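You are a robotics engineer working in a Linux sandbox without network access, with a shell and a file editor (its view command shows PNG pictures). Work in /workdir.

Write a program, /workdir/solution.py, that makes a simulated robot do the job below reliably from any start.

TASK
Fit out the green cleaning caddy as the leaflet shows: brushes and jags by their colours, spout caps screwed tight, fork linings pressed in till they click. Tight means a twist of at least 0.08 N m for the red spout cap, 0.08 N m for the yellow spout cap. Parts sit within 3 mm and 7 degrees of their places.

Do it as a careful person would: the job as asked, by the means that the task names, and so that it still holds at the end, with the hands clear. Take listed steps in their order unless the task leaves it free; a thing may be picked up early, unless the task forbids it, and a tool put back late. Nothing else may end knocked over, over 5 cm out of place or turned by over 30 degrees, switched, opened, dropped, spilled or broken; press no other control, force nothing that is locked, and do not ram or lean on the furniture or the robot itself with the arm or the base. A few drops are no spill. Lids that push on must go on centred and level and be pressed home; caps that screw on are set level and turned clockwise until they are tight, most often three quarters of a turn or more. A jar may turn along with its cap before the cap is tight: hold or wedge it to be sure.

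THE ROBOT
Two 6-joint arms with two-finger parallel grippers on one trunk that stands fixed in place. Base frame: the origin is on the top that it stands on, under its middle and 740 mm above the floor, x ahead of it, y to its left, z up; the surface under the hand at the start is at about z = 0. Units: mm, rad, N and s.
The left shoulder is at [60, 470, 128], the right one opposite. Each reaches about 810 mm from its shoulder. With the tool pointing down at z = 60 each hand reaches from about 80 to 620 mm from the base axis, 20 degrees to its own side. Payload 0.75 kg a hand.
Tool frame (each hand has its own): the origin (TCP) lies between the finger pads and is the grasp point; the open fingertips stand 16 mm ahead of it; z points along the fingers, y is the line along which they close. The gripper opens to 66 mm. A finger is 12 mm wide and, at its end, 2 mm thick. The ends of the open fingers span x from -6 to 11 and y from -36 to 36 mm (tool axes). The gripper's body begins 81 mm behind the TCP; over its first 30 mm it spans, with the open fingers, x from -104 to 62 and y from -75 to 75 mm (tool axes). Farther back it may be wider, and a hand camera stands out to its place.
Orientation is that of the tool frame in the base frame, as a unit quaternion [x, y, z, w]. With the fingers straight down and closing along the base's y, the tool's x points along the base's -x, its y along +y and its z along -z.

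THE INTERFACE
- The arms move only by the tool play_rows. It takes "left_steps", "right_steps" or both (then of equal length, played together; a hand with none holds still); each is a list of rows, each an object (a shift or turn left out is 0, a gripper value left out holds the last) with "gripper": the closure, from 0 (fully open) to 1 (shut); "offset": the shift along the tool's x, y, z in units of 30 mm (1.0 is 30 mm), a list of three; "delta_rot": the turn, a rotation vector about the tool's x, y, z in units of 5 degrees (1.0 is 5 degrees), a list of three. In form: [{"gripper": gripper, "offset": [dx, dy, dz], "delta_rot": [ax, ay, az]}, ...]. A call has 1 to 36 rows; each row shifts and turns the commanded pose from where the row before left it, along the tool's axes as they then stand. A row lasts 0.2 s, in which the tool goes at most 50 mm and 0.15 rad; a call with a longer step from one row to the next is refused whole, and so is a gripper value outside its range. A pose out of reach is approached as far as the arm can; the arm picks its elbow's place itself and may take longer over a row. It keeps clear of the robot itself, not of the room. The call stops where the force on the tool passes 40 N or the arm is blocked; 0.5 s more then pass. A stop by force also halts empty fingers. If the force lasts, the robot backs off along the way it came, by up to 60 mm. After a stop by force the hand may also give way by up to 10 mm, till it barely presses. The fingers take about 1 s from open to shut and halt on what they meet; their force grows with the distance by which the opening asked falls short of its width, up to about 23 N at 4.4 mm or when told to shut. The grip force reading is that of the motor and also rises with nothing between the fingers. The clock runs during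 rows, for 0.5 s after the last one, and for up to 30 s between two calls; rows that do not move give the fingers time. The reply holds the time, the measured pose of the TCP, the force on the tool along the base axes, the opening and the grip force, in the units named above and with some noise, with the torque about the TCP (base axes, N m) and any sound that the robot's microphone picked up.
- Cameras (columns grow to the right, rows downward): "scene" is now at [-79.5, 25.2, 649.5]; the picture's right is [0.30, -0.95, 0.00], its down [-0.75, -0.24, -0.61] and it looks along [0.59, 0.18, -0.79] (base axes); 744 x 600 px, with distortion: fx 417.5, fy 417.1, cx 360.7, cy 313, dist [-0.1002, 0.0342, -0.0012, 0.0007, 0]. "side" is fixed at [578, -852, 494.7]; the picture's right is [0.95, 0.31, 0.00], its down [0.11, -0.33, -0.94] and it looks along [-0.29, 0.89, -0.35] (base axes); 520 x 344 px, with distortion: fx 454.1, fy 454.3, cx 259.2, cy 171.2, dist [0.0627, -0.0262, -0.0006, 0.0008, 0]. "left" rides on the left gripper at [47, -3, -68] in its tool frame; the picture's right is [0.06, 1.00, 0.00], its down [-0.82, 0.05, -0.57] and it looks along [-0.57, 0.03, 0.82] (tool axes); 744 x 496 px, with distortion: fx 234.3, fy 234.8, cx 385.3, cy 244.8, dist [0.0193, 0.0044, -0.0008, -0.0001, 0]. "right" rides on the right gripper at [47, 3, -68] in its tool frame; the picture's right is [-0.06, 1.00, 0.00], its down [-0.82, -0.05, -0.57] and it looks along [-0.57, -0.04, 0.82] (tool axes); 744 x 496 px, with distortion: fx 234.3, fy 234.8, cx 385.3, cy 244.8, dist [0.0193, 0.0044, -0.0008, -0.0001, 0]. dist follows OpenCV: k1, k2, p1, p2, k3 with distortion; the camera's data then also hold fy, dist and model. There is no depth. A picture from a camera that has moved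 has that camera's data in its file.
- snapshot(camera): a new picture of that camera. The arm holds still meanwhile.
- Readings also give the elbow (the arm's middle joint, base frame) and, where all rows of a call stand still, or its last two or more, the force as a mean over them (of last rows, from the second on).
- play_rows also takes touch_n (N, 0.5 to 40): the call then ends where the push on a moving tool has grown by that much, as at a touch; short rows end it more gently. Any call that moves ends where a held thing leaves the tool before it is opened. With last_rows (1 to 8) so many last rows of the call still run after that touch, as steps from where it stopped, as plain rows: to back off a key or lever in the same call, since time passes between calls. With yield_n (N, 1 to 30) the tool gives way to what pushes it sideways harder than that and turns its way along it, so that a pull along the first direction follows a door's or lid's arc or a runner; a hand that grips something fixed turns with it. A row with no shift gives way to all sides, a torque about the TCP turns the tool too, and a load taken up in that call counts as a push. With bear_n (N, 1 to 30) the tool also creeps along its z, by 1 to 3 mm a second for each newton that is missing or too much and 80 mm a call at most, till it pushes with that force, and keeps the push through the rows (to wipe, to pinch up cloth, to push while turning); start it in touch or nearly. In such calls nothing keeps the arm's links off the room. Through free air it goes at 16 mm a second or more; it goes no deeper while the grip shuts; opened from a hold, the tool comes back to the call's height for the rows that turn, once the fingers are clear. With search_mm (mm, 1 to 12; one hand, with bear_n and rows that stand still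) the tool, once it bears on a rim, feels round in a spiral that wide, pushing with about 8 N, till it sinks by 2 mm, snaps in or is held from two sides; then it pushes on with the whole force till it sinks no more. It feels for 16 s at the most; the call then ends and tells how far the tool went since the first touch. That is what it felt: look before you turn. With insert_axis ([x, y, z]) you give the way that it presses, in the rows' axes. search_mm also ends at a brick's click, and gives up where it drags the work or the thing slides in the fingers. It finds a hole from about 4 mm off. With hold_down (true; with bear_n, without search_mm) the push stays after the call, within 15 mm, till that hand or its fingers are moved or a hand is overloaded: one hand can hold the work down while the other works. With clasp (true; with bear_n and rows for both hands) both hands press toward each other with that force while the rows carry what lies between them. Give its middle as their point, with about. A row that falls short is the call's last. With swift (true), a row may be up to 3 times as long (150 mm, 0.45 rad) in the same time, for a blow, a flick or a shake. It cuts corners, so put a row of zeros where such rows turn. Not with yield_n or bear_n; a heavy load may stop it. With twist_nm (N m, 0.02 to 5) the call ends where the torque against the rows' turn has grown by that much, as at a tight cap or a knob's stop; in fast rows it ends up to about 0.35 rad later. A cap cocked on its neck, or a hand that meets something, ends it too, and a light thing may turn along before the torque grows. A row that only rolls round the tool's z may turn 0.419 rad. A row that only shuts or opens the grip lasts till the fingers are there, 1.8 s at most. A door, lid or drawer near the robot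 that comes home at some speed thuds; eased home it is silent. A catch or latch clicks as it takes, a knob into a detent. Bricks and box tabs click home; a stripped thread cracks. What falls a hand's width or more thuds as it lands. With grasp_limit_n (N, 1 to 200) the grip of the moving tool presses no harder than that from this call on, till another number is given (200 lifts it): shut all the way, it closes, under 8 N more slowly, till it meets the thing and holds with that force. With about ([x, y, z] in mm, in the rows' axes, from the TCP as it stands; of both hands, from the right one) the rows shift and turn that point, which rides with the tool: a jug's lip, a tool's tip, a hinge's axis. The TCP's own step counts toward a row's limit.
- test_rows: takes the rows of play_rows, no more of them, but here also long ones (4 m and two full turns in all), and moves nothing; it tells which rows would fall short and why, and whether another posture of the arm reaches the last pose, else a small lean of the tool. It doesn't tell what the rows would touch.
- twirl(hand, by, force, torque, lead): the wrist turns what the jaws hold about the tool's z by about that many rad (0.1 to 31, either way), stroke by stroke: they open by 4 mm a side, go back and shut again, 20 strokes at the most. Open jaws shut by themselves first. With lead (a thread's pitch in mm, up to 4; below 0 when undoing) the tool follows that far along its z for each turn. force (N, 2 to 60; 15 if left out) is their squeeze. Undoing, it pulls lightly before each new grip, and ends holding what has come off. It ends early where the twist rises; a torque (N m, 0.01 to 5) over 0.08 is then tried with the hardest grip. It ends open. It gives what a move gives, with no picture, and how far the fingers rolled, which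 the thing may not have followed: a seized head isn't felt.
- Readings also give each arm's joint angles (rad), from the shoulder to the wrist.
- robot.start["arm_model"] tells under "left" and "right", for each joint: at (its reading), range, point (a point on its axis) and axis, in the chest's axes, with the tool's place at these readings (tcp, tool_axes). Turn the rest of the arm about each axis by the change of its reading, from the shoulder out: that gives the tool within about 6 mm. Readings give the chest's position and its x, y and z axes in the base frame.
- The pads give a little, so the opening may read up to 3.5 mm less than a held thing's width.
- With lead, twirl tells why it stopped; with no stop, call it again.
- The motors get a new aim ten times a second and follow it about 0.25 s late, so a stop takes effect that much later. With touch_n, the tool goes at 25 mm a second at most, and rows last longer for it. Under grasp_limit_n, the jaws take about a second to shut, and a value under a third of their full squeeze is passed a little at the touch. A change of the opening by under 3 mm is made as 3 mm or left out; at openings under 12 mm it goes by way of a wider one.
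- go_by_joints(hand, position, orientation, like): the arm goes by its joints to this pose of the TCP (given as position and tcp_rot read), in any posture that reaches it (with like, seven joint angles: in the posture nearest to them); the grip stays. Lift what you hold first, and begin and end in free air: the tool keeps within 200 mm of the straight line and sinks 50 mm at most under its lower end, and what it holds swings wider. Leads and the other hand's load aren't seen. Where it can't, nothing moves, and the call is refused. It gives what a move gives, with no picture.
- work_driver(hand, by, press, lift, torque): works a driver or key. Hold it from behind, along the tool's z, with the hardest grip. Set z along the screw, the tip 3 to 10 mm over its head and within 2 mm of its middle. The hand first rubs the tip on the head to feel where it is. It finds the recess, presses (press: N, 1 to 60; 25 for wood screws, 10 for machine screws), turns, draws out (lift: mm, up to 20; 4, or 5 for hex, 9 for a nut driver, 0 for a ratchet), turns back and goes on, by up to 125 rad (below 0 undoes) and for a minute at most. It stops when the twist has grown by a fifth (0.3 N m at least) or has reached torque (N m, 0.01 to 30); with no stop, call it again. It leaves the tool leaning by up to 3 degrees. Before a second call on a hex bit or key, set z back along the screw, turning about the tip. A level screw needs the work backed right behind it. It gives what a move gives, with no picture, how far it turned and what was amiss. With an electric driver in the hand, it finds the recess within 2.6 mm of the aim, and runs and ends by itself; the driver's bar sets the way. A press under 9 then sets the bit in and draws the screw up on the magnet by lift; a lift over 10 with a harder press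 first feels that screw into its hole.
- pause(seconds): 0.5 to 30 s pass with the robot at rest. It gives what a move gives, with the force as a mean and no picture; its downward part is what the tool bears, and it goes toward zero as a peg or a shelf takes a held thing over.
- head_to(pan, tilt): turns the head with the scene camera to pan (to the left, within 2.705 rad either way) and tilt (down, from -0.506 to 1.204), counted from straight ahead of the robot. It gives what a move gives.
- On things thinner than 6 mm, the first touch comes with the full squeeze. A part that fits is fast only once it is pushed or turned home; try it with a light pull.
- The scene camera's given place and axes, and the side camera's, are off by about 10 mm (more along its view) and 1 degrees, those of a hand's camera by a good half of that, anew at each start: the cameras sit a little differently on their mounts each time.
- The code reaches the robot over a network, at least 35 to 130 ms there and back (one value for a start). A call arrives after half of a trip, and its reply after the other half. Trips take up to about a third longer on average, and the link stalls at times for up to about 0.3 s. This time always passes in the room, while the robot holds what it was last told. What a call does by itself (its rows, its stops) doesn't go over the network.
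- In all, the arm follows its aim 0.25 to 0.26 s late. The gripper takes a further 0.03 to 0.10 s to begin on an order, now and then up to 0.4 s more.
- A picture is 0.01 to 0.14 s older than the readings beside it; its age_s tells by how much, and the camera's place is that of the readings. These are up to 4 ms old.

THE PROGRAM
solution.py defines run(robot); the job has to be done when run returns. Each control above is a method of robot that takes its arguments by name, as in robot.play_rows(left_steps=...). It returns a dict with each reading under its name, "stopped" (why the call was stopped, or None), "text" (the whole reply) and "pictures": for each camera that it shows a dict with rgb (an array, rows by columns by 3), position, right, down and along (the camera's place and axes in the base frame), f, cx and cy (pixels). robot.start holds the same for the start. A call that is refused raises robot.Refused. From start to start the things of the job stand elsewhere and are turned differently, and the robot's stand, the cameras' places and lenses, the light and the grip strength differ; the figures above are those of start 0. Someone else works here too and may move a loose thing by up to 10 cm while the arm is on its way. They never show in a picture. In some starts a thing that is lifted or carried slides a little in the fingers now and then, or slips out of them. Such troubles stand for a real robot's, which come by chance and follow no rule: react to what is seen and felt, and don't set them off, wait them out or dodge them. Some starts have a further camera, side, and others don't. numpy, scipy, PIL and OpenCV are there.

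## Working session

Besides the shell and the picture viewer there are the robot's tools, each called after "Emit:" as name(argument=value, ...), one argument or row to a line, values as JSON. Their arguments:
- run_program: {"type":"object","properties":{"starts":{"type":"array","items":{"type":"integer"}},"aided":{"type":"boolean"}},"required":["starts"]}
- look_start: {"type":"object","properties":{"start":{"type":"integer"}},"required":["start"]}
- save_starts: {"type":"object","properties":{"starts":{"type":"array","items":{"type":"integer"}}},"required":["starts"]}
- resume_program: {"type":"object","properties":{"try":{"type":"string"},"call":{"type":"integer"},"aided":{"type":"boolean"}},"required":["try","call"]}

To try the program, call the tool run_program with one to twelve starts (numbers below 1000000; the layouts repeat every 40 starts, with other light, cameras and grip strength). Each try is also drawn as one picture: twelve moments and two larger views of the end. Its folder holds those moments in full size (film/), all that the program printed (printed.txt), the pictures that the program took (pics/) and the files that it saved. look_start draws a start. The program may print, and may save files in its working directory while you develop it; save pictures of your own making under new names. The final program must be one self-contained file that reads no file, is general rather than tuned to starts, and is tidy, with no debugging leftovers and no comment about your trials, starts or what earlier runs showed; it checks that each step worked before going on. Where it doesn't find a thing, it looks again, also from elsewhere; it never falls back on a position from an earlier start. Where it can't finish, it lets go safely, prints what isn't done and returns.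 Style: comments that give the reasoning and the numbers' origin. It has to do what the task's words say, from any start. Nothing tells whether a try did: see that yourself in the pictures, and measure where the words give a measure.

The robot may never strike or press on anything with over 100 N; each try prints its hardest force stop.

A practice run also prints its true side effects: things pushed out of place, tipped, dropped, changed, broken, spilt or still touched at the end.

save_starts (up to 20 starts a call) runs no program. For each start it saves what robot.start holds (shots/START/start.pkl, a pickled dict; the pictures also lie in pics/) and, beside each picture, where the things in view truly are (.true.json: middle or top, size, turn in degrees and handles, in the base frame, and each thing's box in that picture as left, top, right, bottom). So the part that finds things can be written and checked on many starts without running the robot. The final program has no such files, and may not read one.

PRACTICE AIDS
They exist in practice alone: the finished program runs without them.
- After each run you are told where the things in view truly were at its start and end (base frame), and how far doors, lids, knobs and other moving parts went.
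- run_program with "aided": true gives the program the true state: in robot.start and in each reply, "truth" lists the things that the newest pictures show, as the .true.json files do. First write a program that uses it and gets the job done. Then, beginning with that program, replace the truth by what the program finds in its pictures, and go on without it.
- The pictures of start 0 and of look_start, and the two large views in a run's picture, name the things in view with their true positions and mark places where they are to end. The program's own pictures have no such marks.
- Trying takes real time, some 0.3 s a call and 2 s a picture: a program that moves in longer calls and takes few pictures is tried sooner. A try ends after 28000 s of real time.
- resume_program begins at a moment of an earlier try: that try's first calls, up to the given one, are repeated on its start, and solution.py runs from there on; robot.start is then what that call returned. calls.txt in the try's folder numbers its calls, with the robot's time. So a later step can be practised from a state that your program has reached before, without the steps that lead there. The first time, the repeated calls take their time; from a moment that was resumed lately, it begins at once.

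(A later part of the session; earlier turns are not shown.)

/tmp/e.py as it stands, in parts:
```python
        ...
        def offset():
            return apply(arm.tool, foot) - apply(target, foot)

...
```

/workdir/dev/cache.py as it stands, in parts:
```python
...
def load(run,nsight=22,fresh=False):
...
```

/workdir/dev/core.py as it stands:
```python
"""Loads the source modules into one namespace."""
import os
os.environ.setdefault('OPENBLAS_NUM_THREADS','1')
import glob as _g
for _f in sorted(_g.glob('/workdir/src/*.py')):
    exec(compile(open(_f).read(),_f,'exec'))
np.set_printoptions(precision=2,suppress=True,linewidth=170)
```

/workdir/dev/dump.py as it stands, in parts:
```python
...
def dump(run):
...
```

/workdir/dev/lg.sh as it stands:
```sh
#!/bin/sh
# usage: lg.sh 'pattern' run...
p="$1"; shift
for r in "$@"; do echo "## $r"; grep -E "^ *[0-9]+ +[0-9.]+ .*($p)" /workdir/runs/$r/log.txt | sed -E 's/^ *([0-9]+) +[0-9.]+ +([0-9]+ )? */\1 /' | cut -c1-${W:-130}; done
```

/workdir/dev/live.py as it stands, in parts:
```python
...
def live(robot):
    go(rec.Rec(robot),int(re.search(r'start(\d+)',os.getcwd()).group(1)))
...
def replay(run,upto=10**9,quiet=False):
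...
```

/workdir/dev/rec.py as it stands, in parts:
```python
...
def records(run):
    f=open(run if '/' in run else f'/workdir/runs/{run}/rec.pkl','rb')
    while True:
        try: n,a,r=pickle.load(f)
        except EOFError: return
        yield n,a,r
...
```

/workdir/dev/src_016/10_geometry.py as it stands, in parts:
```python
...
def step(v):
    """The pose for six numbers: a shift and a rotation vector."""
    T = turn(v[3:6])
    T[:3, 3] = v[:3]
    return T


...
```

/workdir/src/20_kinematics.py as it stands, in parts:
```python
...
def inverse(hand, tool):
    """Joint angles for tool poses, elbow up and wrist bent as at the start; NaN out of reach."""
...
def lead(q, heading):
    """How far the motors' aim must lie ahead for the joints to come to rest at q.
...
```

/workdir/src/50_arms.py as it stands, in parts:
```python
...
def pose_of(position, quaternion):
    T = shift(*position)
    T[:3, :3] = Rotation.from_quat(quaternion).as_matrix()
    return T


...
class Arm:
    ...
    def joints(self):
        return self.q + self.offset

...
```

```bash
cd /workdir; W=150 dev/lg.sh '=====|pick|shut|carry|feel|TRIAL|grip|SETBACK|CRASH' 016_start49 | sed -n '/yellow jag/,$p' | head -48; tail -30 runs/016_start40/log.txt | cut -c1-200
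```

```text
146 ===== yellow jag
146 pick left 2.5 (459.6,214.8,52.5 t0.6 a-65 y-30.6) (0, 0, 21.5) 23.0 False
150 pick left 1.1 (459.3,214.5,53.9 t0.9 a-53 y-36.5) (0, 0, 21.5) 23.0 False
159 shut 8.1 of 9.0 [-0.1 -0.3 0.4 | -0.2 1.1 -0.0]
161 carry True (265.2,262.6,46.4 t1.2 a-79 y105.0) (264.4,265.3,80.4 t0.1 a64 y105.0)
164 grip 0.84 0.84 [0.6 -0.1 -0.3 | -0.2 0.7 -0.0] [1.9 -0.3 -2.8 | -0.2 -0.2 0.0]
169 feel r0.0 level 15.1 [ 0.82 -0.55 18.04] [ 0.1 -1.  10.1]
170 feel r1.0 level 17.1 [-2.42  0.26 18.21] [ 2.4 -1.6  0.6]
171 feel r1.5 level 14.4 [-0.31 -2.53 17.58] [-2.3  0.5  5.3]
172 feel r2.0 level 15.4 [-1.27  0.63 18.03] [ 1.2 -1.2  0.4]
173 feel r2.5 level 12.5 [ 0.23 -5.05 16.12] [-1.6 -2.9  4.1]
174 feel r3.0 level 12.6 [-0.65  1.11 16.44] [0.1 2.4 1.6]
175 feel r3.5 level 10.7 [ 1.53 -4.17 13.36] [ 0.5 -4.   3.9]
176 feel r0.0 level 10.6 [ 1.79 -4.02 13.11] [ 2.3 -2.   7.6]
177 feel r1.0 level 12.6 [-0.63 -3.53 13.14] [ 0.6 -0.8  0.3]
178 feel r1.5 level 9.6 [ 1.7  -5.46 10.48] [-0.5 -1.1  0.3]
179 feel r0.0 level 6.7 [ 2.92 -7.13  9.62] [ 1.1 -0.1  6.5]
180 feel r1.0 level 8.7 [ 0.23 -4.74  9.45] [ 2.9 -2.1 -1.1]
181 feel r1.5 level 5.2 [ 1.45 -7.14  7.86] [-2.4  0.5  3.3]
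182 feel r0.0 level 4.6 [ 2.07 -7.74  7.26] [ 3.3 -2.9  6.8]
183 feel r1.0 level 6.6 [-0.62 -7.63  7.27] [ 0.2 -0.3 -0.6]
184 feel r1.5 level 3.1 [ 1.7  -8.84  4.34] [ 0.1 -1.5  1.4]
185 feel r0.0 level 1.0 [ 1.95 -8.8   3.94] [0.9 0.  5.8]
186 feel r1.0 level 2.5 [ 1.13 -8.26  4.06] [ 3.  -0.8  1. ]
187 feel r1.5 level 0.1 [  1.56 -10.05   1.48] [-1.4  0.2  3.4]
188 feel r0.0 level -0.4 [ 1.64 -9.93  1.81] [ 2.2 -4.2  4.6]
189 feel r1.0 level 0.1 [ 0.92 -8.31  1.73] [-0.5  0.  -0.6]
190 feel r1.5 level -3.4 [  1.8  -10.64  -1.79] [-2.9  1.4  6.3]
191 grip 0.70 0.88 [0.1 -0.0 0.4 | 0.6 -0.6 0.0] [5.4 -0.2 15.0 | -1.3 -6.2 -0.9]
191 TRIAL yellow_jag OK 28 e 1.8 0.8 -0.2 [3.6 -9.8 -2.0 | 0.2 0.1 0.0] [2.2 -11.7 -17.6 | 7.2 3.1 0.0] F [-3.  1.  6.]
194 grip 0.77 0.78 [-0.2 0.0 -0.1 | 0.2 -1.1 0.1] [0.2 -0.0 -1.3 | 0.2 -1.7 -0.0]
199 feel r0.0 level 14.9 [-1.01  1.01 15.26] [0.1 0.3 2.3]
200 feel r0.0 level 13.5 [-1.62  1.69 13.79] [ 1.3 -1.7  0.1]
201 feel r0.0 level 10.4 [-0.04  0.9  10.64] [ 0.9 -0.8  1.2]
202 feel r0.0 level 8.2 [-0.55  0.92  7.92] [0.  0.5 1. ]
203 feel r0.0 level 5.8 [-0.18  0.3   6.34] [ 1.  -0.6  1.4]
204 feel r0.0 level 3.7 [-1.11  0.92  3.78] [0.5 0.  1.3]
205 feel r0.0 level 1.5 [0.55 1.31 1.87] [-0.5  0.1  1.3]
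206 feel r0.0 level -0.6 [-0.13  1.3  -0.55] [0.4 0.1 1.8]
207 feel r0.0 level -2.4 [ 0.4   0.69 -2.37] [1.  0.  2.4]
208 feel r0.0 level -3.7 [-0.88  0.78 -3.36] [ 1.7 -1.2 -0.1]
209 feel r1.0 level -7.0 [-0.65  0.15 -6.24] [ 0.8 -0.8  1. ]
210 feel r0.0 level -9.4 [-1.92  0.53 -9.1 ] [0.5 0.2 1. ]
211 feel r0.0 level -11.8 [ -1.81   1.29 -10.78] [-1.   0.4  2.3]
212 feel r0.0 level -13.1 [ -2.8    2.38 -12.73] [ 1.8 -2.6 -0.2]
213 feel r0.0 level -16.5 [ -1.07  -0.   -14.84] [-1.2  1.   4.5]
214 feel r1.0 level -16.1 [ -0.92  -0.23 -15.33] [-2.7  1.2  1.1]
215 feel r1.5 level -18.4 [  0.09  -0.44 -15.84] [ 1.3 -1.1  3.3]
 319  365.9    25 pick left 1.5 (461.5,265.5,52.7 t0.4 a24 y-33.4) (0, 0, 21.5) 23.0 False
 324  371.8    25   at part [0.5 0.3 0.3 | 0.2 -0.0 -0.3]
 325  371.8    25   trim 0.98 98 [-0.63  0.01 -0.66] [-0.06  0.23 -0.03] -0.24
 325  371.8    25   confirm blue jag 0.89 (454.9,274.4,48.5 t0.8 a167 y-3.1) err -0.1,0.4,1.5 t0
 325  371.8    25   together 3 0.87 (455.6,274.0,47.4 t0.3 a-177 y-5.9) err 0.6,0.0,0.4 t0
 325  371.8    25   shifted [-0.6 -0.6 0.3 | 0.2 0.0 -0.0]
 326  373.1    25   shut 8.2 of 9.0 [-0.7 0.4 -2.7 | 0.2 0.1 0.1]
 328  374.9    25 SETBACK there is nowhere to put the blue jag
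 328  374.9    26 SETBACK there is nowhere to put the blue jag
 328  374.9    26 SETBACK there is nowhere to put the blue jag
 328  374.9 CRASH Traceback (most recent call last):
  File "/workdir/dev/live.py", line 6, in go
    try: core.run(robot)
         ~~~~~~~~^^^^^^^
  File "/workdir/src/90_job.py", line 235, in run
    Job(robot).run()
    ~~~~~~~~~~~~~~^^
  File "/workdir/src/90_job.py", line 228, in run
    self.fill(place)
    ~~~~~~~~~^^^^^^^
  File "/workdir/src/90_job.py", line 221, in fill
    self.recover()
    ~~~~~~~~~~~~^^
  File "/workdir/src/90_job.py", line 200, in recover
    self.put_down(arm, plan.destination(arm, Grasp(inv(arm.grip), arm.pinch))[0])
                       ~~~~~~~~~~~~~~~~^^^^^^^^^^^^^^^^^^^^^^^^^^^^^^^^^^^^^^
  File "/workdir/src/70_planning.py", line 273, in destination
    raise Setback(f"there is nowhere to put the {self.kind.name}")
core.Setback: there is nowhere to put the blue jag
```

```bash
cd /workdir/dev; cat g2.py; cat vw.py; sed -n '/===== yellow jag/,/^ *169/p' ../runs/016_start49/log.txt | cut -c1-170; Z=1.6 N=3 python3 g2.py 01649:150,157,164,191
```

```text
from vw import *
ims=[];L=[];z=float(os.environ.get('Z',1));n=int(os.environ.get('N',2))
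for a in sys.argv[1:]:
    run,ks=a.split(':');ks=list(map(int,ks.split(',')))
    for v in views(run[:3]+'_start'+run[3:],lambda d:d['k'] in ks):
        o=[Outline(v,CADDY,v.caddy,others(v))]+([Outline(v,KINDS[v.held].solid,v.tool@v.grip)] if v.held else [])
        o+=[Outline(v,KINDS[nm].solid,P,[t for t in others(v) if t[1] is not P]) for nm,P,pl in v.parts if P is not None and (nm in v.about or pl)]
        w,h=1200/n/z,800/n/z;cy=200 if z==1 else 190
        ims.append(draw(v,outlines=o,f=z,crop=(372-w/2,cy-h/2,372+w/2,cy+h/2),g=.55));L.append('%s %d'%(run,v.k))
mont(ims,n,'a',L)
from viz import *
import types
KINDS={p.kind.name:p.kind for p in leaflet()}
def views(run,test=lambda d:True):
    A={h:types.SimpleNamespace(hand=h) for h in HANDS}
    for d in pickle.load(open(f'/workdir/dev/cache/{run}.views','rb')):
        if not test(d): continue
        v=View.__new__(View);v.rgb=cv2.imdecode(d['png'],1);v.size=v.rgb.shape[1::-1];v.valid=np.zeros(v.rgb.shape[:2],bool);v.valid[8:-8,8:-8]=1
        v.__dict__.update({k:x for k,x in d.items() if k!='png'});v.arm=A[d['hand']];v.blockers=[(fingers(round(v.width)),inv(v.mount))];v.run=run
        yield v
def pose_in(v,name):
    if v.held==name: return v.tool@v.grip
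    L=[P for n,P,_ in v.parts if n==name and P is not None]
    return min(L,key=lambda P:np.linalg.norm(P[:3,3]-v.tool[:3,3])) if L else None
def others(v,name=None):
    P0=pose_in(v,name) if name else None
    return [(KINDS[n].solid,P) for n,P,_ in v.parts if P is not None and P is not P0]+([(KINDS[v.held].solid,v.tool@v.grip)] if v.held and v.held!=name else [])
 146  167.7    15 ===== yellow jag
 146  167.7    15 pick left 2.5 (459.6,214.8,52.5 t0.6 a-65 y-30.6) (0, 0, 21.5) 23.0 False
 150  174.3    15   trim 0.75 187 [ 0.42 -0.29 -0.45] [0.15 0.05 0.01] -0.08
 150  174.3    15   confirm yellow jag 0.89 (454.9,218.2,48.6 t0.9 a122 y-2.9) err -0.1,0.2,1.6 t0
 150  174.3    15   together 3 0.86 (454.8,218.3,48.9 t0.9 a126 y-6.6) err -0.2,0.3,1.9 t0
 150  174.3    15 pick left 1.1 (459.3,214.5,53.9 t0.9 a-53 y-36.5) (0, 0, 21.5) 23.0 False
 155  180.3    15   at part [1.2 0.7 0.7 | -0.1 0.1 0.0]
 156  180.3    15   trim 0.79 121 [-0.91 -1.59 -1.73] [ 0.48 -0.18  0.14] -0.11
 156  180.3    15   confirm yellow jag 0.78 (456.9,219.1,48.0 t0.5 a176 y2.9) err 1.9,1.1,1.0 t0
 156  180.3    15   together 3 0.76 (455.7,220.3,50.5 t2.0 a141 y-12.9) err 0.7,2.3,3.5 t0
 156  180.3    15   shifted [0.5 2.1 -1.7 | -0.2 -1.2 -0.0]
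 159  183.7    15   shut 8.1 of 9.0 [-0.1 -0.3 0.4 | -0.2 1.1 -0.0]
 161  185.5    15 carry True (265.2,262.6,46.4 t1.2 a-79 y105.0) (264.4,265.3,80.4 t0.1 a64 y105.0)
 164  191.4    15   trim 0.94 131 [-0.36  0.21 -0.74] [-0.02  0.01 -0.07] -0.00
 164  191.4    15   grip 0.84 0.84 [0.6 -0.1 -0.3 | -0.2 0.7 -0.0] [1.9 -0.3 -2.8 | -0.2 -0.2 0.0]
 164  191.4    15   host 0.95 155 [0.04 0.01 0.21] [ 0.08 -0.06 -0.01]
 169  196.2    15     feel r0.0 level 15.1 [ 0.82 -0.55 18.04] [ 0.1 -1.  10.1]
```

View /workdir/pics/a.png

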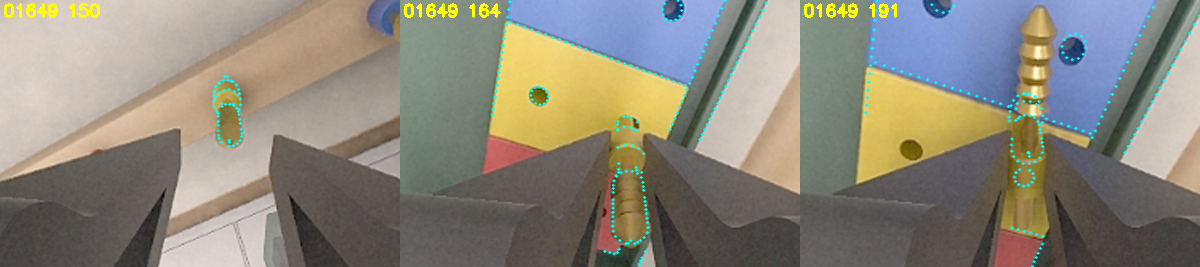

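```bash
cd /workdir; cat src/20_kinematics.py src/55_survey.py; cat dev/rec.py
```

```text
# ======================================================================================
# The arms' kinematics. Joint angles are those of the right arm; the left one reads its
# waist and its two rolls with the opposite sign. Lengths are those of robot.start["arm_model"].
# ======================================================================================

HANDS = ("left", "right")
SHOULDER = {"left": np.array([60.0, 470.0, 128.0]), "right": np.array([60.0, -470.0, 128.0])}
JOINT_SIGNS = {"left": np.array([-1, 1, 1, -1, 1, -1]), "right": np.ones(6)}
# Toward the middle, a waist is held back at 1.34 rad, where the arm would meet the trunk.
JOINT_RANGE = {hand: np.array([waist, (-1.815, 1.222), (0.035, 3.107), (-3.054, 3.054), (-1.833, 2.199), (-3.054, 3.054)])
               for hand, waist in (("left", (-1.34, 2.0)), ("right", (-2.0, 1.34)))}
UPPER_ARM, FOREARM, HAND = np.array([59.55, 0.0, 300.0]), 300.0, 199.8
JOINT_STIFFNESS = np.array([90, 240, 240, 95, 100, 10])  # N m per rad, from the force readings while pressing
DOWN = rot_y(np.pi)  # the tool's orientation with the fingers straight down


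def spins(axis, angles):
    """Rotation matrices about a coordinate axis (1 for y, 2 for z) for an array of angles."""
    R = np.zeros(np.shape(angles) + (3, 3))
    i, j = (axis + 1) % 3, (axis + 2) % 3
    R[..., axis, axis] = 1
    R[..., i, i] = R[..., j, j] = np.cos(angles)
    R[..., j, i] = np.sin(angles)
    R[..., i, j] = -R[..., j, i]
    return R


def chain(hand, q):
    """Elbow, wrist and the tool's pose for joint angles q (any number of them at once)."""
    q = np.moveaxis(np.asarray(q, float), -1, 0)
    R = spins(2, q[0]) @ spins(1, q[1])
    elbow = SHOULDER[hand] + R @ UPPER_ARM
    R = R @ spins(1, q[2])
    wrist = elbow + FOREARM * R[..., 2]
    tool = np.zeros(q.shape[1:] + (4, 4))
    tool[..., :3, :3] = R @ spins(2, q[3]) @ spins(1, q[4]) @ spins(2, q[5])
    tool[..., :3, 3] = wrist + HAND * tool[..., :3, 2]
    tool[..., 3, 3] = 1
    return elbow, wrist, tool


def forward(hand, q):
    return chain(hand, q)[2]


def inverse(hand, tool):
    """Joint angles for tool poses, elbow up and wrist bent as at the start; NaN out of reach."""
    wrist = tool[..., :3, 3] - HAND * tool[..., :3, 2] - SHOULDER[hand]
    out, up = np.hypot(wrist[..., 0], wrist[..., 1]), wrist[..., 2]
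    upper, kink = np.linalg.norm(UPPER_ARM), np.arctan2(UPPER_ARM[0], UPPER_ARM[2])
    with np.errstate(invalid="ignore"):
        bend = np.arccos((out ** 2 + up ** 2 - upper ** 2 - FOREARM ** 2) / (2 * upper * FOREARM))
    waist = np.arctan2(wrist[..., 1], wrist[..., 0])
    shoulder = np.arctan2(out, up) - np.arctan2(FOREARM * np.sin(bend), upper + FOREARM * np.cos(bend)) - kink
    M = np.swapaxes(spins(2, waist) @ spins(1, shoulder + bend + kink), -1, -2) @ tool[..., :3, :3]
    return np.stack([waist, shoulder, bend + kink, np.arctan2(M[..., 1, 2], M[..., 0, 2]),
                     np.arccos(np.clip(M[..., 2, 2], -1, 1)), np.arctan2(M[..., 2, 1], -M[..., 2, 0])], -1)


def in_range(hand, q, margin):
    with np.errstate(invalid="ignore"):
        return ((q > JOINT_RANGE[hand][:, 0] + margin) & (q < JOINT_RANGE[hand][:, 1] - margin)).all(-1)


def jacobian(hand, q):
    """Shift and turn of the tool per rad of each joint."""
    tools = forward(hand, q + np.vstack([np.zeros(6), np.eye(6) * 1e-5]))
    return np.array([difference(T, tools[0]) for T in tools[1:]]).T / 1e-5


def lead(q, heading):
    """How far the motors' aim must lie ahead for the joints to come to rest at q.

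    The shoulder and elbow sag with the lever of the weight beyond them, and every joint stops
    short by its friction when it comes from one side (heading, -1 to 1). The numbers are fitted
    to the readings after free moves; what is left scatters by 2 to 3 mrad.
    """
    elbow, wrist, tool = chain("left", np.r_[0.0, q[1:]])
    weight = 0.25 * elbow[0] + 0.5 * wrist[0] + 0.25 * tool[0, 3]
    on_shoulder, on_elbow = (weight - SHOULDER["left"][0]) / 1000, (weight - elbow[0]) / 1000
    sag = np.array([0, 35 * on_shoulder, 25 * on_elbow, 0, 0, 0])
    friction = np.array([2.5, 2 + 28 * abs(on_shoulder), 7, 2.7, 3.3, 2.5])
    return (friction * heading - sag) / 1000
# ======================================================================================
# The arms' zero errors and the caddy's place, from the hand cameras' views of the caddy
# ======================================================================================

def locate_roughly(view, solid, pose, span, pitch, blur):
    """The pose near the given one, as if the camera were turned by up to span, that best fits."""
    outline = Outline(view, solid, pose, limit=150)
    if len(outline.uv) < 30:
        return pose
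    points = apply(inv(view.camera) @ pose, outline.points).astype(np.float32)
    grid = np.array(list(itertools.product(np.arange(-span, span + 1e-6, pitch), repeat=3)))
    turned = points @ Rotation.from_rotvec(grid).as_matrix().astype(np.float32).transpose(0, 2, 1)
    best = grid[view.on_edges(view.pixels(turned), outline.across, blur).mean(1).argmax()]
    return view.camera @ turn(best) @ inv(view.camera) @ pose


def find_caddy(picture):
    """The caddy's pose from the head's camera, to a centimetre or two; None if it doesn't show."""
    view = View(picture)
    pixels = view.rgb[::4, ::4].reshape(-1, 3).astype(float)
    view.balance(np.median(pixels[pixels.sum(1) > np.median(pixels.sum(1))], axis=0))  # walls and mat are pale
    green = cv2.morphologyEx(view.mask("green"), cv2.MORPH_OPEN, np.ones((5, 5), np.uint8))
    _, labels, stats, _ = cv2.connectedComponentsWithStats(green)
    if len(stats) < 2:
        return None
    rows, columns = np.nonzero(labels == 1 + stats[1:, cv2.CC_STAT_AREA].argmax())
    centre, size, angle = cv2.minAreaRect(view.on_level(np.c_[columns, rows], DECK)[:, :2].astype(np.float32))
    yaw = angle * DEG + (size[0] > size[1]) * np.pi / 2
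    guesses = [shift(*centre) @ rot_z(yaw + half) @ shift(0, along) for half in (0, np.pi) for along in (-25, 0, 25)]
    fits = [fit_freely([view], CADDY, locate_roughly(view, CADDY, guess, 3.6 * DEG, 0.6 * DEG, 2.5), [10] * 3 + [0.02] * 3)
            for guess in guesses]
    best = max(fits, key=lambda fit: fit.support)
    if best.support < 0.65:
        return None
    return shift(*best.pose[:2, 3]) @ rot_z(np.arctan2(best.pose[1, 0], best.pose[0, 0]))


class Survey:
    """Nearly all of the gap between readings and truth is constant errors in the joints and the arm's foot.

    Every view of the caddy tells where the camera was, relative to the caddy, so a handful of
    views in different postures gives those errors; about 0.8 mm and 0.3 degrees remain.
    """

    ARM_SPREAD = np.r_[np.array([1.2, 0.8, 0.8, 3.5, 2.0, 3.0]) * DEG, 8, 5, 3, 0.3 * DEG, 0.4 * DEG, 0.8, 0.8, 0.8]
    SPREAD = np.r_[ARM_SPREAD, ARM_SPREAD, 15, 15, 2 * DEG]
    REMAINDER = np.array([0.6] * 3 + [0.25 * DEG] * 3)

    def __init__(self, arms, caddy):
        self.arms, self.first_guess, self.caddy, self.sightings = arms, caddy, caddy, []
        self.x = np.zeros(len(self.SPREAD))

    def count(self, arm):
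        return sum(seen_by is arm for seen_by, *_ in self.sightings)

    def sight(self, view, others=()):
        """Fits the caddy in a hand camera's view and, if it is seen well, improves the estimate."""
        rough, best = self.count(view.arm) < 2, None
        axes = np.vstack([np.eye(3), -np.eye(3)])
        for nudge in np.vstack([np.zeros(3), 8 * axes, 22 * axes] if rough else [np.zeros(3), 4 * axes]):
            guess = locate_roughly(view, CADDY, shift(*nudge) @ self.caddy, *((9 * DEG, DEG, 4) if rough else (2 * DEG, 0.4 * DEG, 2)))
            fit = fit_freely([view], CADDY, guess, [8] * 3 + [0.04] * 3, others, reaches=(10, 8, 6, 4, 3) if rough else (6, 4, 3))
            best = fit if best is None or fit.support > best.support else best
            if best.support > 0.75 or best.count < 100:
                break
        if best.support > 0.65 and best.count > 200:
            to_caddy = np.eye(6)  # a turn about the tool moves the caddy's middle as well
            to_caddy[:3, 3:] = np.cross(np.eye(3), best.pose[:3, 3] - view.arm.forward(view.q)[:3, 3]).T
            noise = 4 * best.covariance + to_caddy @ np.diag(self.REMAINDER ** 2) @ to_caddy.T
            self.sightings.append((view.arm, view.q, inv(view.camera) @ best.pose, np.linalg.inv(np.linalg.cholesky(noise))))
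            self.solve()
        return best

    def trim(self, view, others):
        """Where enough of the caddy shows, takes out what error is left in this very posture."""
        arm = view.arm
        fit = fit_freely([view], CADDY, self.caddy, [1.2] * 3 + [0.4 * DEG] * 3, others, apply(inv(self.caddy), arm.tool[:3, 3]),
                         reaches=(7, 5, 4, 3), noise=1.5)
        note("  trim %.2f %d" % (fit.support, fit.count), fit.x[:3], np.degrees(fit.x[3:6]), "%.2f" % fit.x[6])  # DEV
        if fit.support > 0.6 and fit.count > 80:
            arm.trim = inv(arm.tool) @ self.caddy @ inv(fit.pose) @ arm.tool
            view.camera = arm.camera(view.q)

    def adopt(self, x):
        self.caddy = nudged(self.first_guess, np.r_[x[-3:-1], 0, 0, 0, x[-1]])
        for arm, errors in zip(self.arms.values(), x[:-3].reshape(2, -1)):
            arm.set_errors(errors)

    def misfits(self, x):
        self.adopt(x)
        arms, q, seen, weights = zip(*self.sightings)
        cameras = {arm: arm.camera(np.array(q)) for arm in self.arms.values()}
        caddies = np.array([cameras[arm][k] for k, arm in enumerate(arms)]) @ seen
        errors = np.c_[caddies[:, :3, 3] - self.caddy[:3, 3], Rotation.from_matrix(caddies[:, :3, :3] @ self.caddy[:3, :3].T).as_rotvec()]
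        return np.einsum("nij,nj->ni", weights, errors).ravel()

    def solve(self):
        for round_ in range(4):
            misfit = self.misfits(self.x)
            slopes = np.array([(self.misfits(self.x + d) - misfit) / d.sum() for d in np.diag(self.SPREAD * 1e-3)]).T
            # A view that disagrees with the others has locked on to wrong edges and counts less.
            weight = np.repeat(1 / (1 + (round_ > 0) * (misfit.reshape(-1, 6) ** 2).sum(1) / 20), 6)
            self.x = self.x - np.linalg.solve(slopes.T @ (slopes * weight[:, None]) + np.diag(self.SPREAD ** -2.0),
                                              slopes.T @ (weight * misfit) + self.x / self.SPREAD ** 2)
        self.adopt(self.x)
"""Recording wrapper round the robot, and a replay of such a record."""
import pickle,time,os,json,glob,numpy as np,cv2
class Rec:
    def __init__(s,robot):
        s._r=robot;s.Refused=robot.Refused;s.start=robot.start;s.n=0;s.f=open('rec.pkl','wb');s.log=open('log.txt','w');s.t=robot.start.get('t',0);s.truth=robot.start.get('truth')
        s._put(('start',{},robot.start))
    def _put(s,x):
        n,a,r=x
        if isinstance(r,dict):
            r=dict(r);r['pictures']={c:{**p,'rgb':cv2.imencode('.png',np.ascontiguousarray(p['rgb']),[cv2.IMWRITE_PNG_COMPRESSION,1])[1]} for c,p in r.get('pictures',{}).items()}
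        pickle.dump((n,a,r),s.f);s.f.flush()
    def note(s,*a): print('%4d %6.1f'%(s.n,s.t),*a,file=s.log,flush=True)
    def __getattr__(s,name):
        def f(**a):
            s.n+=1
            try: r=getattr(s._r,name)(**a)
            except s.Refused as e:
                s._put((name,a,str(e)));s.note('REFUSED',name,e);raise
            s._put((name,a,r));s.t=r.get('t',s.t);s.truth=r.get('truth',s.truth)
            if r.get('stopped'): s.note('STOP',name,r['stopped'])
            return r
        return f
def records(run):
    f=open(run if '/' in run else f'/workdir/runs/{run}/rec.pkl','rb')
    while True:
        try: n,a,r=pickle.load(f)
        except EOFError: return
        yield n,a,r
def decode(r):
    if isinstance(r,dict):
        for p in r['pictures'].values(): p['rgb']=cv2.imdecode(p['rgb'],1)
    return r
class Replay:
    class Refused(Exception): pass
    class End(BaseException): pass
    def __init__(s,run,upto=10**9):
        s.g=records(run);s.start=decode(next(s.g)[2]);s.n=0;s.t=0;s.truth=s.start.get('truth');s.upto=upto;s.quiet=False
    def note(s,*a):
        if not s.quiet: print('%4d %6.1f'%(s.n,s.t),*a)
    def __getattr__(s,name):
        def f(**a):
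            s.n+=1
            x=next(s.g,None)
            if x is None or s.n>s.upto: raise s.End()
            if x[0]!=name: print('diverged at',s.n,name,x[0]);raise s.End()
            if isinstance(x[2],str): raise s.Refused(x[2])
            r=decode(x[2]);s.t=r.get('t',s.t);s.truth=r.get('truth',s.truth)
            if r.get('stopped'): s.note('STOP',name,r['stopped'])
            return r
        return f
```

```bash
cd /workdir/dev; cat > f1.py <<'E'
import sys,x3,live,core,pickle
from core import *
D=[]
fol=core.Arm.follow
def spy(self,path,learn=0.4,**o):
    q0=self.joints.copy();a0=inverse(self.hand,self.aim)+self.offset;b=self.bias.copy()
    r=fol(self,path,learn,**o)
    D.append(dict(n=self.robot.n,hand=self.hand,q0=q0,a0=a0,path=np.array(path),a1=inverse(self.hand,self.aim)+self.offset,q1=self.joints.copy(),bias=b,learn=learn,F=self.force.copy(),stop=r['stopped'],held=self.held and self.held.kind.name,off=self.offset.copy(),adrift=self.adrift,still=o.get('still',0)))
    return r
core.Arm.follow=spy
try: live.replay(sys.argv[1],quiet=True)
except Exception as e: print(e)
pickle.dump(D,open(f'cache/{sys.argv[1]}.fol','wb'))
E
(python3 f1.py 016_start44; python3 f1.py 016_start49;python3 f1.py 016_start71) & (python3 f1.py 016_start53; python3 f1.py 016_start40; python3 f1.py 016_start72); wait
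cat > f2.py <<'E'
import pickle,numpy as np,sys
from core import *
np.set_printoptions(precision=1,suppress=True,linewidth=200)
for run in ('016_start44','016_start53','016_start49','016_start40','016_start71','016_start72'):
    D=[d for d in pickle.load(open(f'cache/{run}.fol','rb')) if d['hand']=='left' and not d['stop'] and d['learn']>0 and not d['adrift']]
    out=[]
    for j in range(6):
        X=[];Y=[]
        for d in D:
            p=np.vstack([d['q0'],d['path']]);last=p[-1,j]-p[max(0,len(p)-4),j]
            if abs(d['q1'][j]-d['q0'][j])>0.002 and abs(last)>0.002:
                sag=lead(d['q1'],0)[j];fr=lead(d['q1'],1)[j]-sag
                X.append([1,np.sign(last),np.sign(last)*fr*1000]);Y.append((d['a1'][j]-d['q1'][j]-sag)*1000)
        X=np.array(X);Y=np.array(Y);c=np.linalg.lstsq(X[:,:2],Y,rcond=None)[0];r=Y-X[:,:2]@c
        out.append('%4.1f %4.1f(%4.1f) s%.1f'%(*c,np.abs(X[:,2]).mean(),1.48*np.median(abs(r))))
    print(run,' | '.join(out))
E
python3 f2.py
```

```text
Not done: []
Not done: []
Setback there is nowhere to put the yellow jag
Setback there is nowhere to put the blue jag
Not done: []
Not done: []
016_start44 -0.9  2.2( 2.5) s2.3 | -4.0 11.9(11.0) s4.2 | -4.2  8.0( 7.0) s4.0 |  0.8  3.4( 2.7) s4.2 |  2.4  3.9( 3.3) s3.2 | -1.6  2.9( 2.5) s4.5
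016_start53  0.1  2.8( 2.5) s2.3 | -3.8 10.6(10.9) s4.0 | -2.4  9.7( 7.0) s3.9 |  1.5  4.1( 2.7) s4.1 |  0.1  4.3( 3.3) s3.7 | -4.1  3.5( 2.5) s4.6
016_start49  0.1  3.4( 2.5) s2.6 | -2.4 10.1( 9.0) s3.2 | -3.2  8.3( 7.0) s3.8 | -0.2  4.1( 2.7) s3.6 |  0.2  4.8( 3.3) s4.0 | -0.3  3.1( 2.5) s3.5
016_start40  0.2  3.1( 2.5) s3.7 | -0.6  8.4( 9.2) s3.7 | -2.8  7.7( 7.0) s2.3 | -2.0  3.9( 2.7) s4.0 | -0.2  6.5( 3.3) s2.9 | -0.5  3.2( 2.5) s3.5
016_start71 -0.3  3.5( 2.5) s1.8 | -3.3 10.1(10.0) s3.3 | -2.3  8.2( 7.0) s3.3 | -0.4  3.1( 2.7) s3.4 |  0.2  4.0( 3.3) s3.2 | -0.9  1.9( 2.5) s3.4
016_start72  0.5  2.8( 2.5) s1.7 | -2.4 10.4(10.3) s4.8 | -2.9  7.0( 7.0) s3.2 | -0.3  3.7( 2.7) s2.4 |  0.4  3.7( 3.3) s3.6 | -0.2  3.9( 2.5) s3.4
```

```bash
cd /workdir/dev; cat > f3.py <<'E'
import pickle,numpy as np,sys
from core import *
np.set_printoptions(precision=1,suppress=True,linewidth=200,formatter={'float':lambda x:'%5.1f'%x})
run,a,b=sys.argv[1],int(sys.argv[2]),int(sys.argv[3])
for d in pickle.load(open(f'cache/{run}.fol','rb')):
    if a<=d['n']<=b: print(d['n'],len(d['path']),'want',1000*(d['path'][-1]-d['q0'])[:5],'daim',1000*(d['a1']-d['a0'])[:5],'dq',1000*(d['q1']-d['q0'])[:5],'aim-q',1000*(d['a1']-d['q1']-lead(d['q1'],0))[:5],d['F'])
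E
python3 f3.py 016_start49 192 213
```

```text
193 7 want [ -0.1 -41.3 -47.7  -0.9  88.9] daim [-10.6 -57.2 -54.5   3.7 104.3] dq [ -2.4 -36.8 -47.6   3.2  92.4] aim-q [  1.1 -16.8  -9.2  -2.8   2.4] [  0.4   0.2  -2.7]
196 8 want [ 86.4 -156.3 121.5 -76.9 -111.4] daim [ 85.6 -153.5 139.0 -73.8 -114.4] dq [ 79.5 -151.7 118.9 -73.2 -110.3] aim-q [  8.1 -15.9   7.5  -4.1  -1.9] [  2.4  -2.1  -0.2]
197 1 want [  6.9  -4.6   2.5  -3.7  -1.2] daim [  2.7  -1.9   1.0  -1.5   0.9] dq [  3.5  -5.5   1.2  -1.9  -0.9] aim-q [  7.4 -12.3   7.3  -3.7  -0.0] [  2.0  -3.3  -0.2]
198 1 want [  3.4   0.9   1.3  -1.9  -0.2] daim [  1.4  10.7  -1.9  -0.5   1.5] dq [  3.6  -1.5   1.7  -3.7  -0.5] aim-q [  5.1  -0.1   3.7  -0.5   1.9] [  0.4  -0.9  -0.5]
199 2 want [ -0.2   6.8   6.2   1.5 -10.8] daim [ -2.9   9.5   8.9   4.9 -13.8] dq [  1.5   3.8   7.3  -0.5  -5.6] aim-q [  0.7   5.6   5.3   5.0  -6.4] [  0.1   0.3   2.3]
200 2 want [ -1.5   0.1   6.6   1.8  -9.9] daim [ -1.3  -9.8   7.6   0.2  -4.7] dq [  0.0  -0.3   5.5   0.4  -4.6] aim-q [ -0.6  -3.9   7.4   4.7  -6.5] [  1.3  -1.7   0.1]
201 2 want [ -1.8  10.3   3.4   1.0 -17.6] daim [ -0.5  16.8   2.4  -1.5 -12.3] dq [ -0.8   5.7   7.1   2.5 -19.2] aim-q [ -0.4   7.3   2.6   0.7   0.4] [  0.9  -0.8   1.2]
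202 2 want [ -0.9   8.3   1.2  -1.9  -6.9] daim [  1.0   3.6   2.2  -4.1  -8.5] dq [ -0.7   8.7   1.1  -0.5  -2.7] aim-q [  1.4   2.3   3.7  -3.0  -5.4] [  0.0   0.5   1.0]
203 2 want [ -0.2   3.5   5.3  -1.7 -13.4] daim [  0.9   4.0   8.0  -0.1  -9.2] dq [  0.3   3.1   3.4  -1.8  -8.8] aim-q [  2.0   3.2   8.3  -1.3  -5.8] [  1.0  -0.6   1.4]
204 2 want [ -0.5   4.0   6.5  -0.2 -12.6] daim [ -0.4   3.5   4.5   1.8  -8.0] dq [  1.6   0.4   9.4  -3.3 -10.0] aim-q [  0.1   6.3   3.4   3.8  -3.8] [  0.5   0.0   1.3]
205 2 want [ -2.1   7.3   1.7   2.8 -10.9] daim [ -1.9   3.7   3.5   2.6  -8.3] dq [ -0.2   7.0   0.2   6.9  -6.4] aim-q [ -1.6   3.1   6.7  -0.5  -5.7] [ -0.5   0.1   1.3]
206 2 want [ -1.8   4.1   6.1  -4.4 -12.8] daim [  0.2   3.8   5.7  -5.7  -8.3] dq [ -0.3   1.3   8.2  -2.3 -11.2] aim-q [ -1.0   5.5   4.2  -4.0  -2.8] [  0.4   0.1   1.8]
207 2 want [ -1.5   6.0   1.5  -2.4  -8.4] daim [  0.4   3.1   2.0  -0.3  -6.8] dq [  0.6   5.4   1.9  -1.5  -8.0] aim-q [ -1.2   3.3   4.3  -2.7  -1.6] [  1.0   0.0   2.4]
208 2 want [ -1.9  -1.1   6.1  -1.1  -5.2] daim [ -0.3 -13.0   8.1   1.0  -4.7] dq [ -3.6  -0.2   3.7   1.1  -2.0] aim-q [  2.1  -9.5   8.7  -2.8  -4.4] [  1.7  -1.2  -0.1]
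209 4 want [ -1.1   6.7   7.6  -2.3 -16.2] daim [ -3.0   9.4   2.4   0.1 -13.0] dq [ -1.9   5.6   5.9   0.5 -13.7] aim-q [  1.1  -5.7   5.1  -3.2  -3.7] [  0.8  -0.8   1.0]
210 2 want [  2.2   6.2   6.1  -3.4 -11.8] daim [  6.4  14.6   7.3  -2.0  -9.3] dq [  0.1   2.2   8.9  -3.4 -10.0] aim-q [  7.4   6.7   3.6  -1.8  -3.0] [  0.5   0.2   1.0]
211 2 want [  2.1   8.6   2.0  -0.4 -11.2] daim [  0.0   4.6   4.8   1.7  -9.4] dq [  2.2   5.7   0.3   0.0  -0.6] aim-q [  5.2   5.7   8.1  -0.1 -11.7] [ -1.0   0.4   2.3]
212 2 want [  0.2  -1.8  11.5  -0.7 -15.6] daim [ -1.9 -18.6   9.8  -0.7  -5.1] dq [  0.1  -0.6   8.0   0.3  -6.8] aim-q [  3.1 -12.3   9.9  -1.1 -10.0] [  1.8  -2.6  -0.2]
213 2 want [ -0.2  12.9   3.0  -1.6 -22.3] daim [ -0.8  27.9  -0.5  -1.7 -13.5] dq [ -3.7   6.5   3.2   1.5 -19.6] aim-q [  6.1   9.2   6.1  -4.3  -3.9] [ -1.2   1.0   4.5]
```

```bash
cd /workdir/dev; cat > f4.py <<'E'
import rec,numpy as np,sys
from core import *
np.set_printoptions(linewidth=200,formatter={'float':lambda x:'%7.2f'%x})
a,b=int(sys.argv[2]),int(sys.argv[3])
last=None
for n,(name,arg,r) in enumerate(rec.records(sys.argv[1])):
    if a<=n<=b and isinstance(r,dict):
        if 'left_position' in r:
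            rows=arg.get('left_steps',[])
            T=pose_of(r['left_position'],r['left_tcp_rot'])
            S=np.eye(4)
            for w in rows: S=S@step(np.r_[np.array(w.get('offset',[0,0,0]))*30,np.array(w.get('delta_rot',[0,0,0]))*5*DEG])
            print(n,name,len(rows),r['t'],np.array(r['left_position']),r['left_joint angles'],r['left_tcp_rot'],'R',r['right_position'],r['right_joint angles'][3:6])
        elif r['pictures']: print(n,name,r['pictures']['left']['position'] if 'left' in r['pictures'] else '')
E
python3 f4.py 016_start49 155 166;python3 f4.py 016_start49 200 208
```

```text
155 play_rows 5 180.3 [ 457.30  213.60   53.30] [0.586, 0.471, 0.0, 1.496, -0.033, 1.141, -0.031] [0.31, 0.95, 0.01, 0.02] R [293.4, -436.4, 273.7] [1.796, 0.079, 1.759]
156 snapshot [ 414.20  238.10  120.20]
157 play_rows 2 181.5 [ 455.90  214.00   53.40] [0.588, 0.471, 0.0, 1.496, -0.038, 1.148, -0.026] [0.31, 0.951, 0.013, 0.018] R [293.4, -436.4, 273.7] [1.796, 0.079, 1.759]
158 play_rows 2 182.5 [ 457.00  212.90   54.00] [0.588, 0.469, 0.0, 1.494, -0.037, 1.143, -0.024] [0.309, 0.951, 0.011, 0.021] R [293.4, -436.4, 273.7] [1.796, 0.079, 1.759]
159 play_rows 1 183.7 [ 457.60  212.50   54.70] [0.588, 0.469, 0.0, 1.492, -0.037, 1.143, -0.024] [0.309, 0.951, 0.011, 0.023] R [293.4, -436.4, 273.7] [1.796, 0.079, 1.759]
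161 play_rows 6 185.5 [ 459.20  211.70   82.30] [0.588, 0.443, 0.0, 1.44, -0.038, 1.223, -0.026] [0.308, 0.951, 0.012, 0.023] R [293.4, -436.4, 273.7] [1.796, 0.079, 1.759]
163 play_rows 26 191.4 [ 266.60  261.60  105.00] [0.805, -0.141, 0.0, 2.155, -0.024, 1.1, 2.663] [0.798, -0.602, 0.016, -0.009] R [293.3, -436.4, 273.7] [1.796, 0.079, 1.759]
164 snapshot [ 279.10  217.30  173.90]
166 play_rows 5 193.3 [ 265.50  265.50   98.50] [0.81, -0.138, 0.0, 2.178, -0.045, 1.079, 2.679] [0.798, -0.602, 0.015, -0.018] R [293.3, -436.4, 273.7] [1.796, 0.079, 1.759]
200 play_rows 2 232.2 [ 259.80  277.20  109.70] [0.754, -0.272, 0.0, 2.276, 0.023, 0.993, 2.58] [0.792, -0.606, 0.071, 0.017] R [293.3, -436.4, 273.7] [1.796, 0.079, 1.759]
201 play_rows 2 233.1 [ 261.20  276.50  106.40] [0.756, -0.267, 0.0, 2.283, 0.021, 0.974, 2.59] [0.795, -0.602, 0.074, 0.016] R [293.3, -436.4, 273.7] [1.796, 0.079, 1.759]
202 play_rows 2 234.1 [ 261.00  276.10  103.70] [0.756, -0.258, 0.0, 2.285, 0.021, 0.972, 2.581] [0.792, -0.606, 0.071, 0.016] R [293.3, -436.4, 273.7] [1.796, 0.079, 1.759]
203 play_rows 2 235.1 [ 261.20  275.60  102.10] [0.756, -0.255, 0.0, 2.288, 0.023, 0.963, 2.585] [0.794, -0.603, 0.072, 0.016] R [293.3, -436.4, 273.7] [1.796, 0.079, 1.759]
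204 play_rows 2 236.1 [ 260.30  276.30   99.40] [0.754, -0.255, 0.0, 2.297, 0.026, 0.953, 2.58] [0.793, -0.604, 0.072, 0.018] R [293.3, -436.4, 273.7] [1.796, 0.079, 1.759]
205 play_rows 2 237.1 [ 261.70  276.40   97.70] [0.754, -0.248, 0.0, 2.297, 0.019, 0.946, 2.585] [0.794, -0.604, 0.071, 0.015] R [293.3, -436.4, 273.7] [1.796, 0.079, 1.759]
206 play_rows 2 238.1 [ 260.90  276.40   95.40] [0.754, -0.246, 0.0, 2.306, 0.021, 0.935, 2.585] [0.794, -0.603, 0.072, 0.016] R [293.3, -436.4, 273.7] [1.796, 0.079, 1.759]
207 play_rows 2 239.1 [ 261.40  276.00   93.40] [0.754, -0.241, 0.0, 2.307, 0.023, 0.927, 2.583] [0.794, -0.603, 0.073, 0.016] R [293.3, -436.4, 273.7] [1.796, 0.079, 1.759]
208 play_rows 2 240.1 [ 260.10  275.90   92.50] [0.757, -0.241, 0.0, 2.311, 0.021, 0.925, 2.583] [0.793, -0.605, 0.072, 0.017] R [293.3, -436.4, 273.7] [1.796, 0.079, 1.759]
```

```bash
cd /workdir; grep -n "search_mm" -r dev/*.py dev/src_014/*.py | cut -c1-220; grep -l "search" runs/*/calls.txt | head -20; grep -h "STOP" runs/01[2-4]*/log.txt | sed -E 's/^ *[0-9]+ +[0-9.]+ //; s/[0-9.]+/N/g' | sort | uniq -c | sort -rn | head -20
```

```text
dev/src_014/90_job.py:121:                reply = arm.press(6, **{} if place.kind.sockets else {"search_mm": 3})  # a slender part would swing in the fingers
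     92 STOP play_rows stopped in row N (left hand): the force on the tool changed by as much as was asked; the commanded pose now lies on the row's line, as far along as the tool got
     15 STOP play_rows stopped in row N (left hand): it sank and bears again, or is held from two sides; the commanded pose is now the measured one
      4 STOP play_rows stopped in row N (right hand): the force on the tool changed by as much as was asked; the commanded pose now lies on the row's line, as far along as the tool got
      2 STOP twirl the twist at the wrist rose to the torque asked for
      1 STOP twirl the grip shut on nothing
      1 STOP play_rows stopped in row N (left hand): the held thing left the tool; the commanded pose is now the measured one
```

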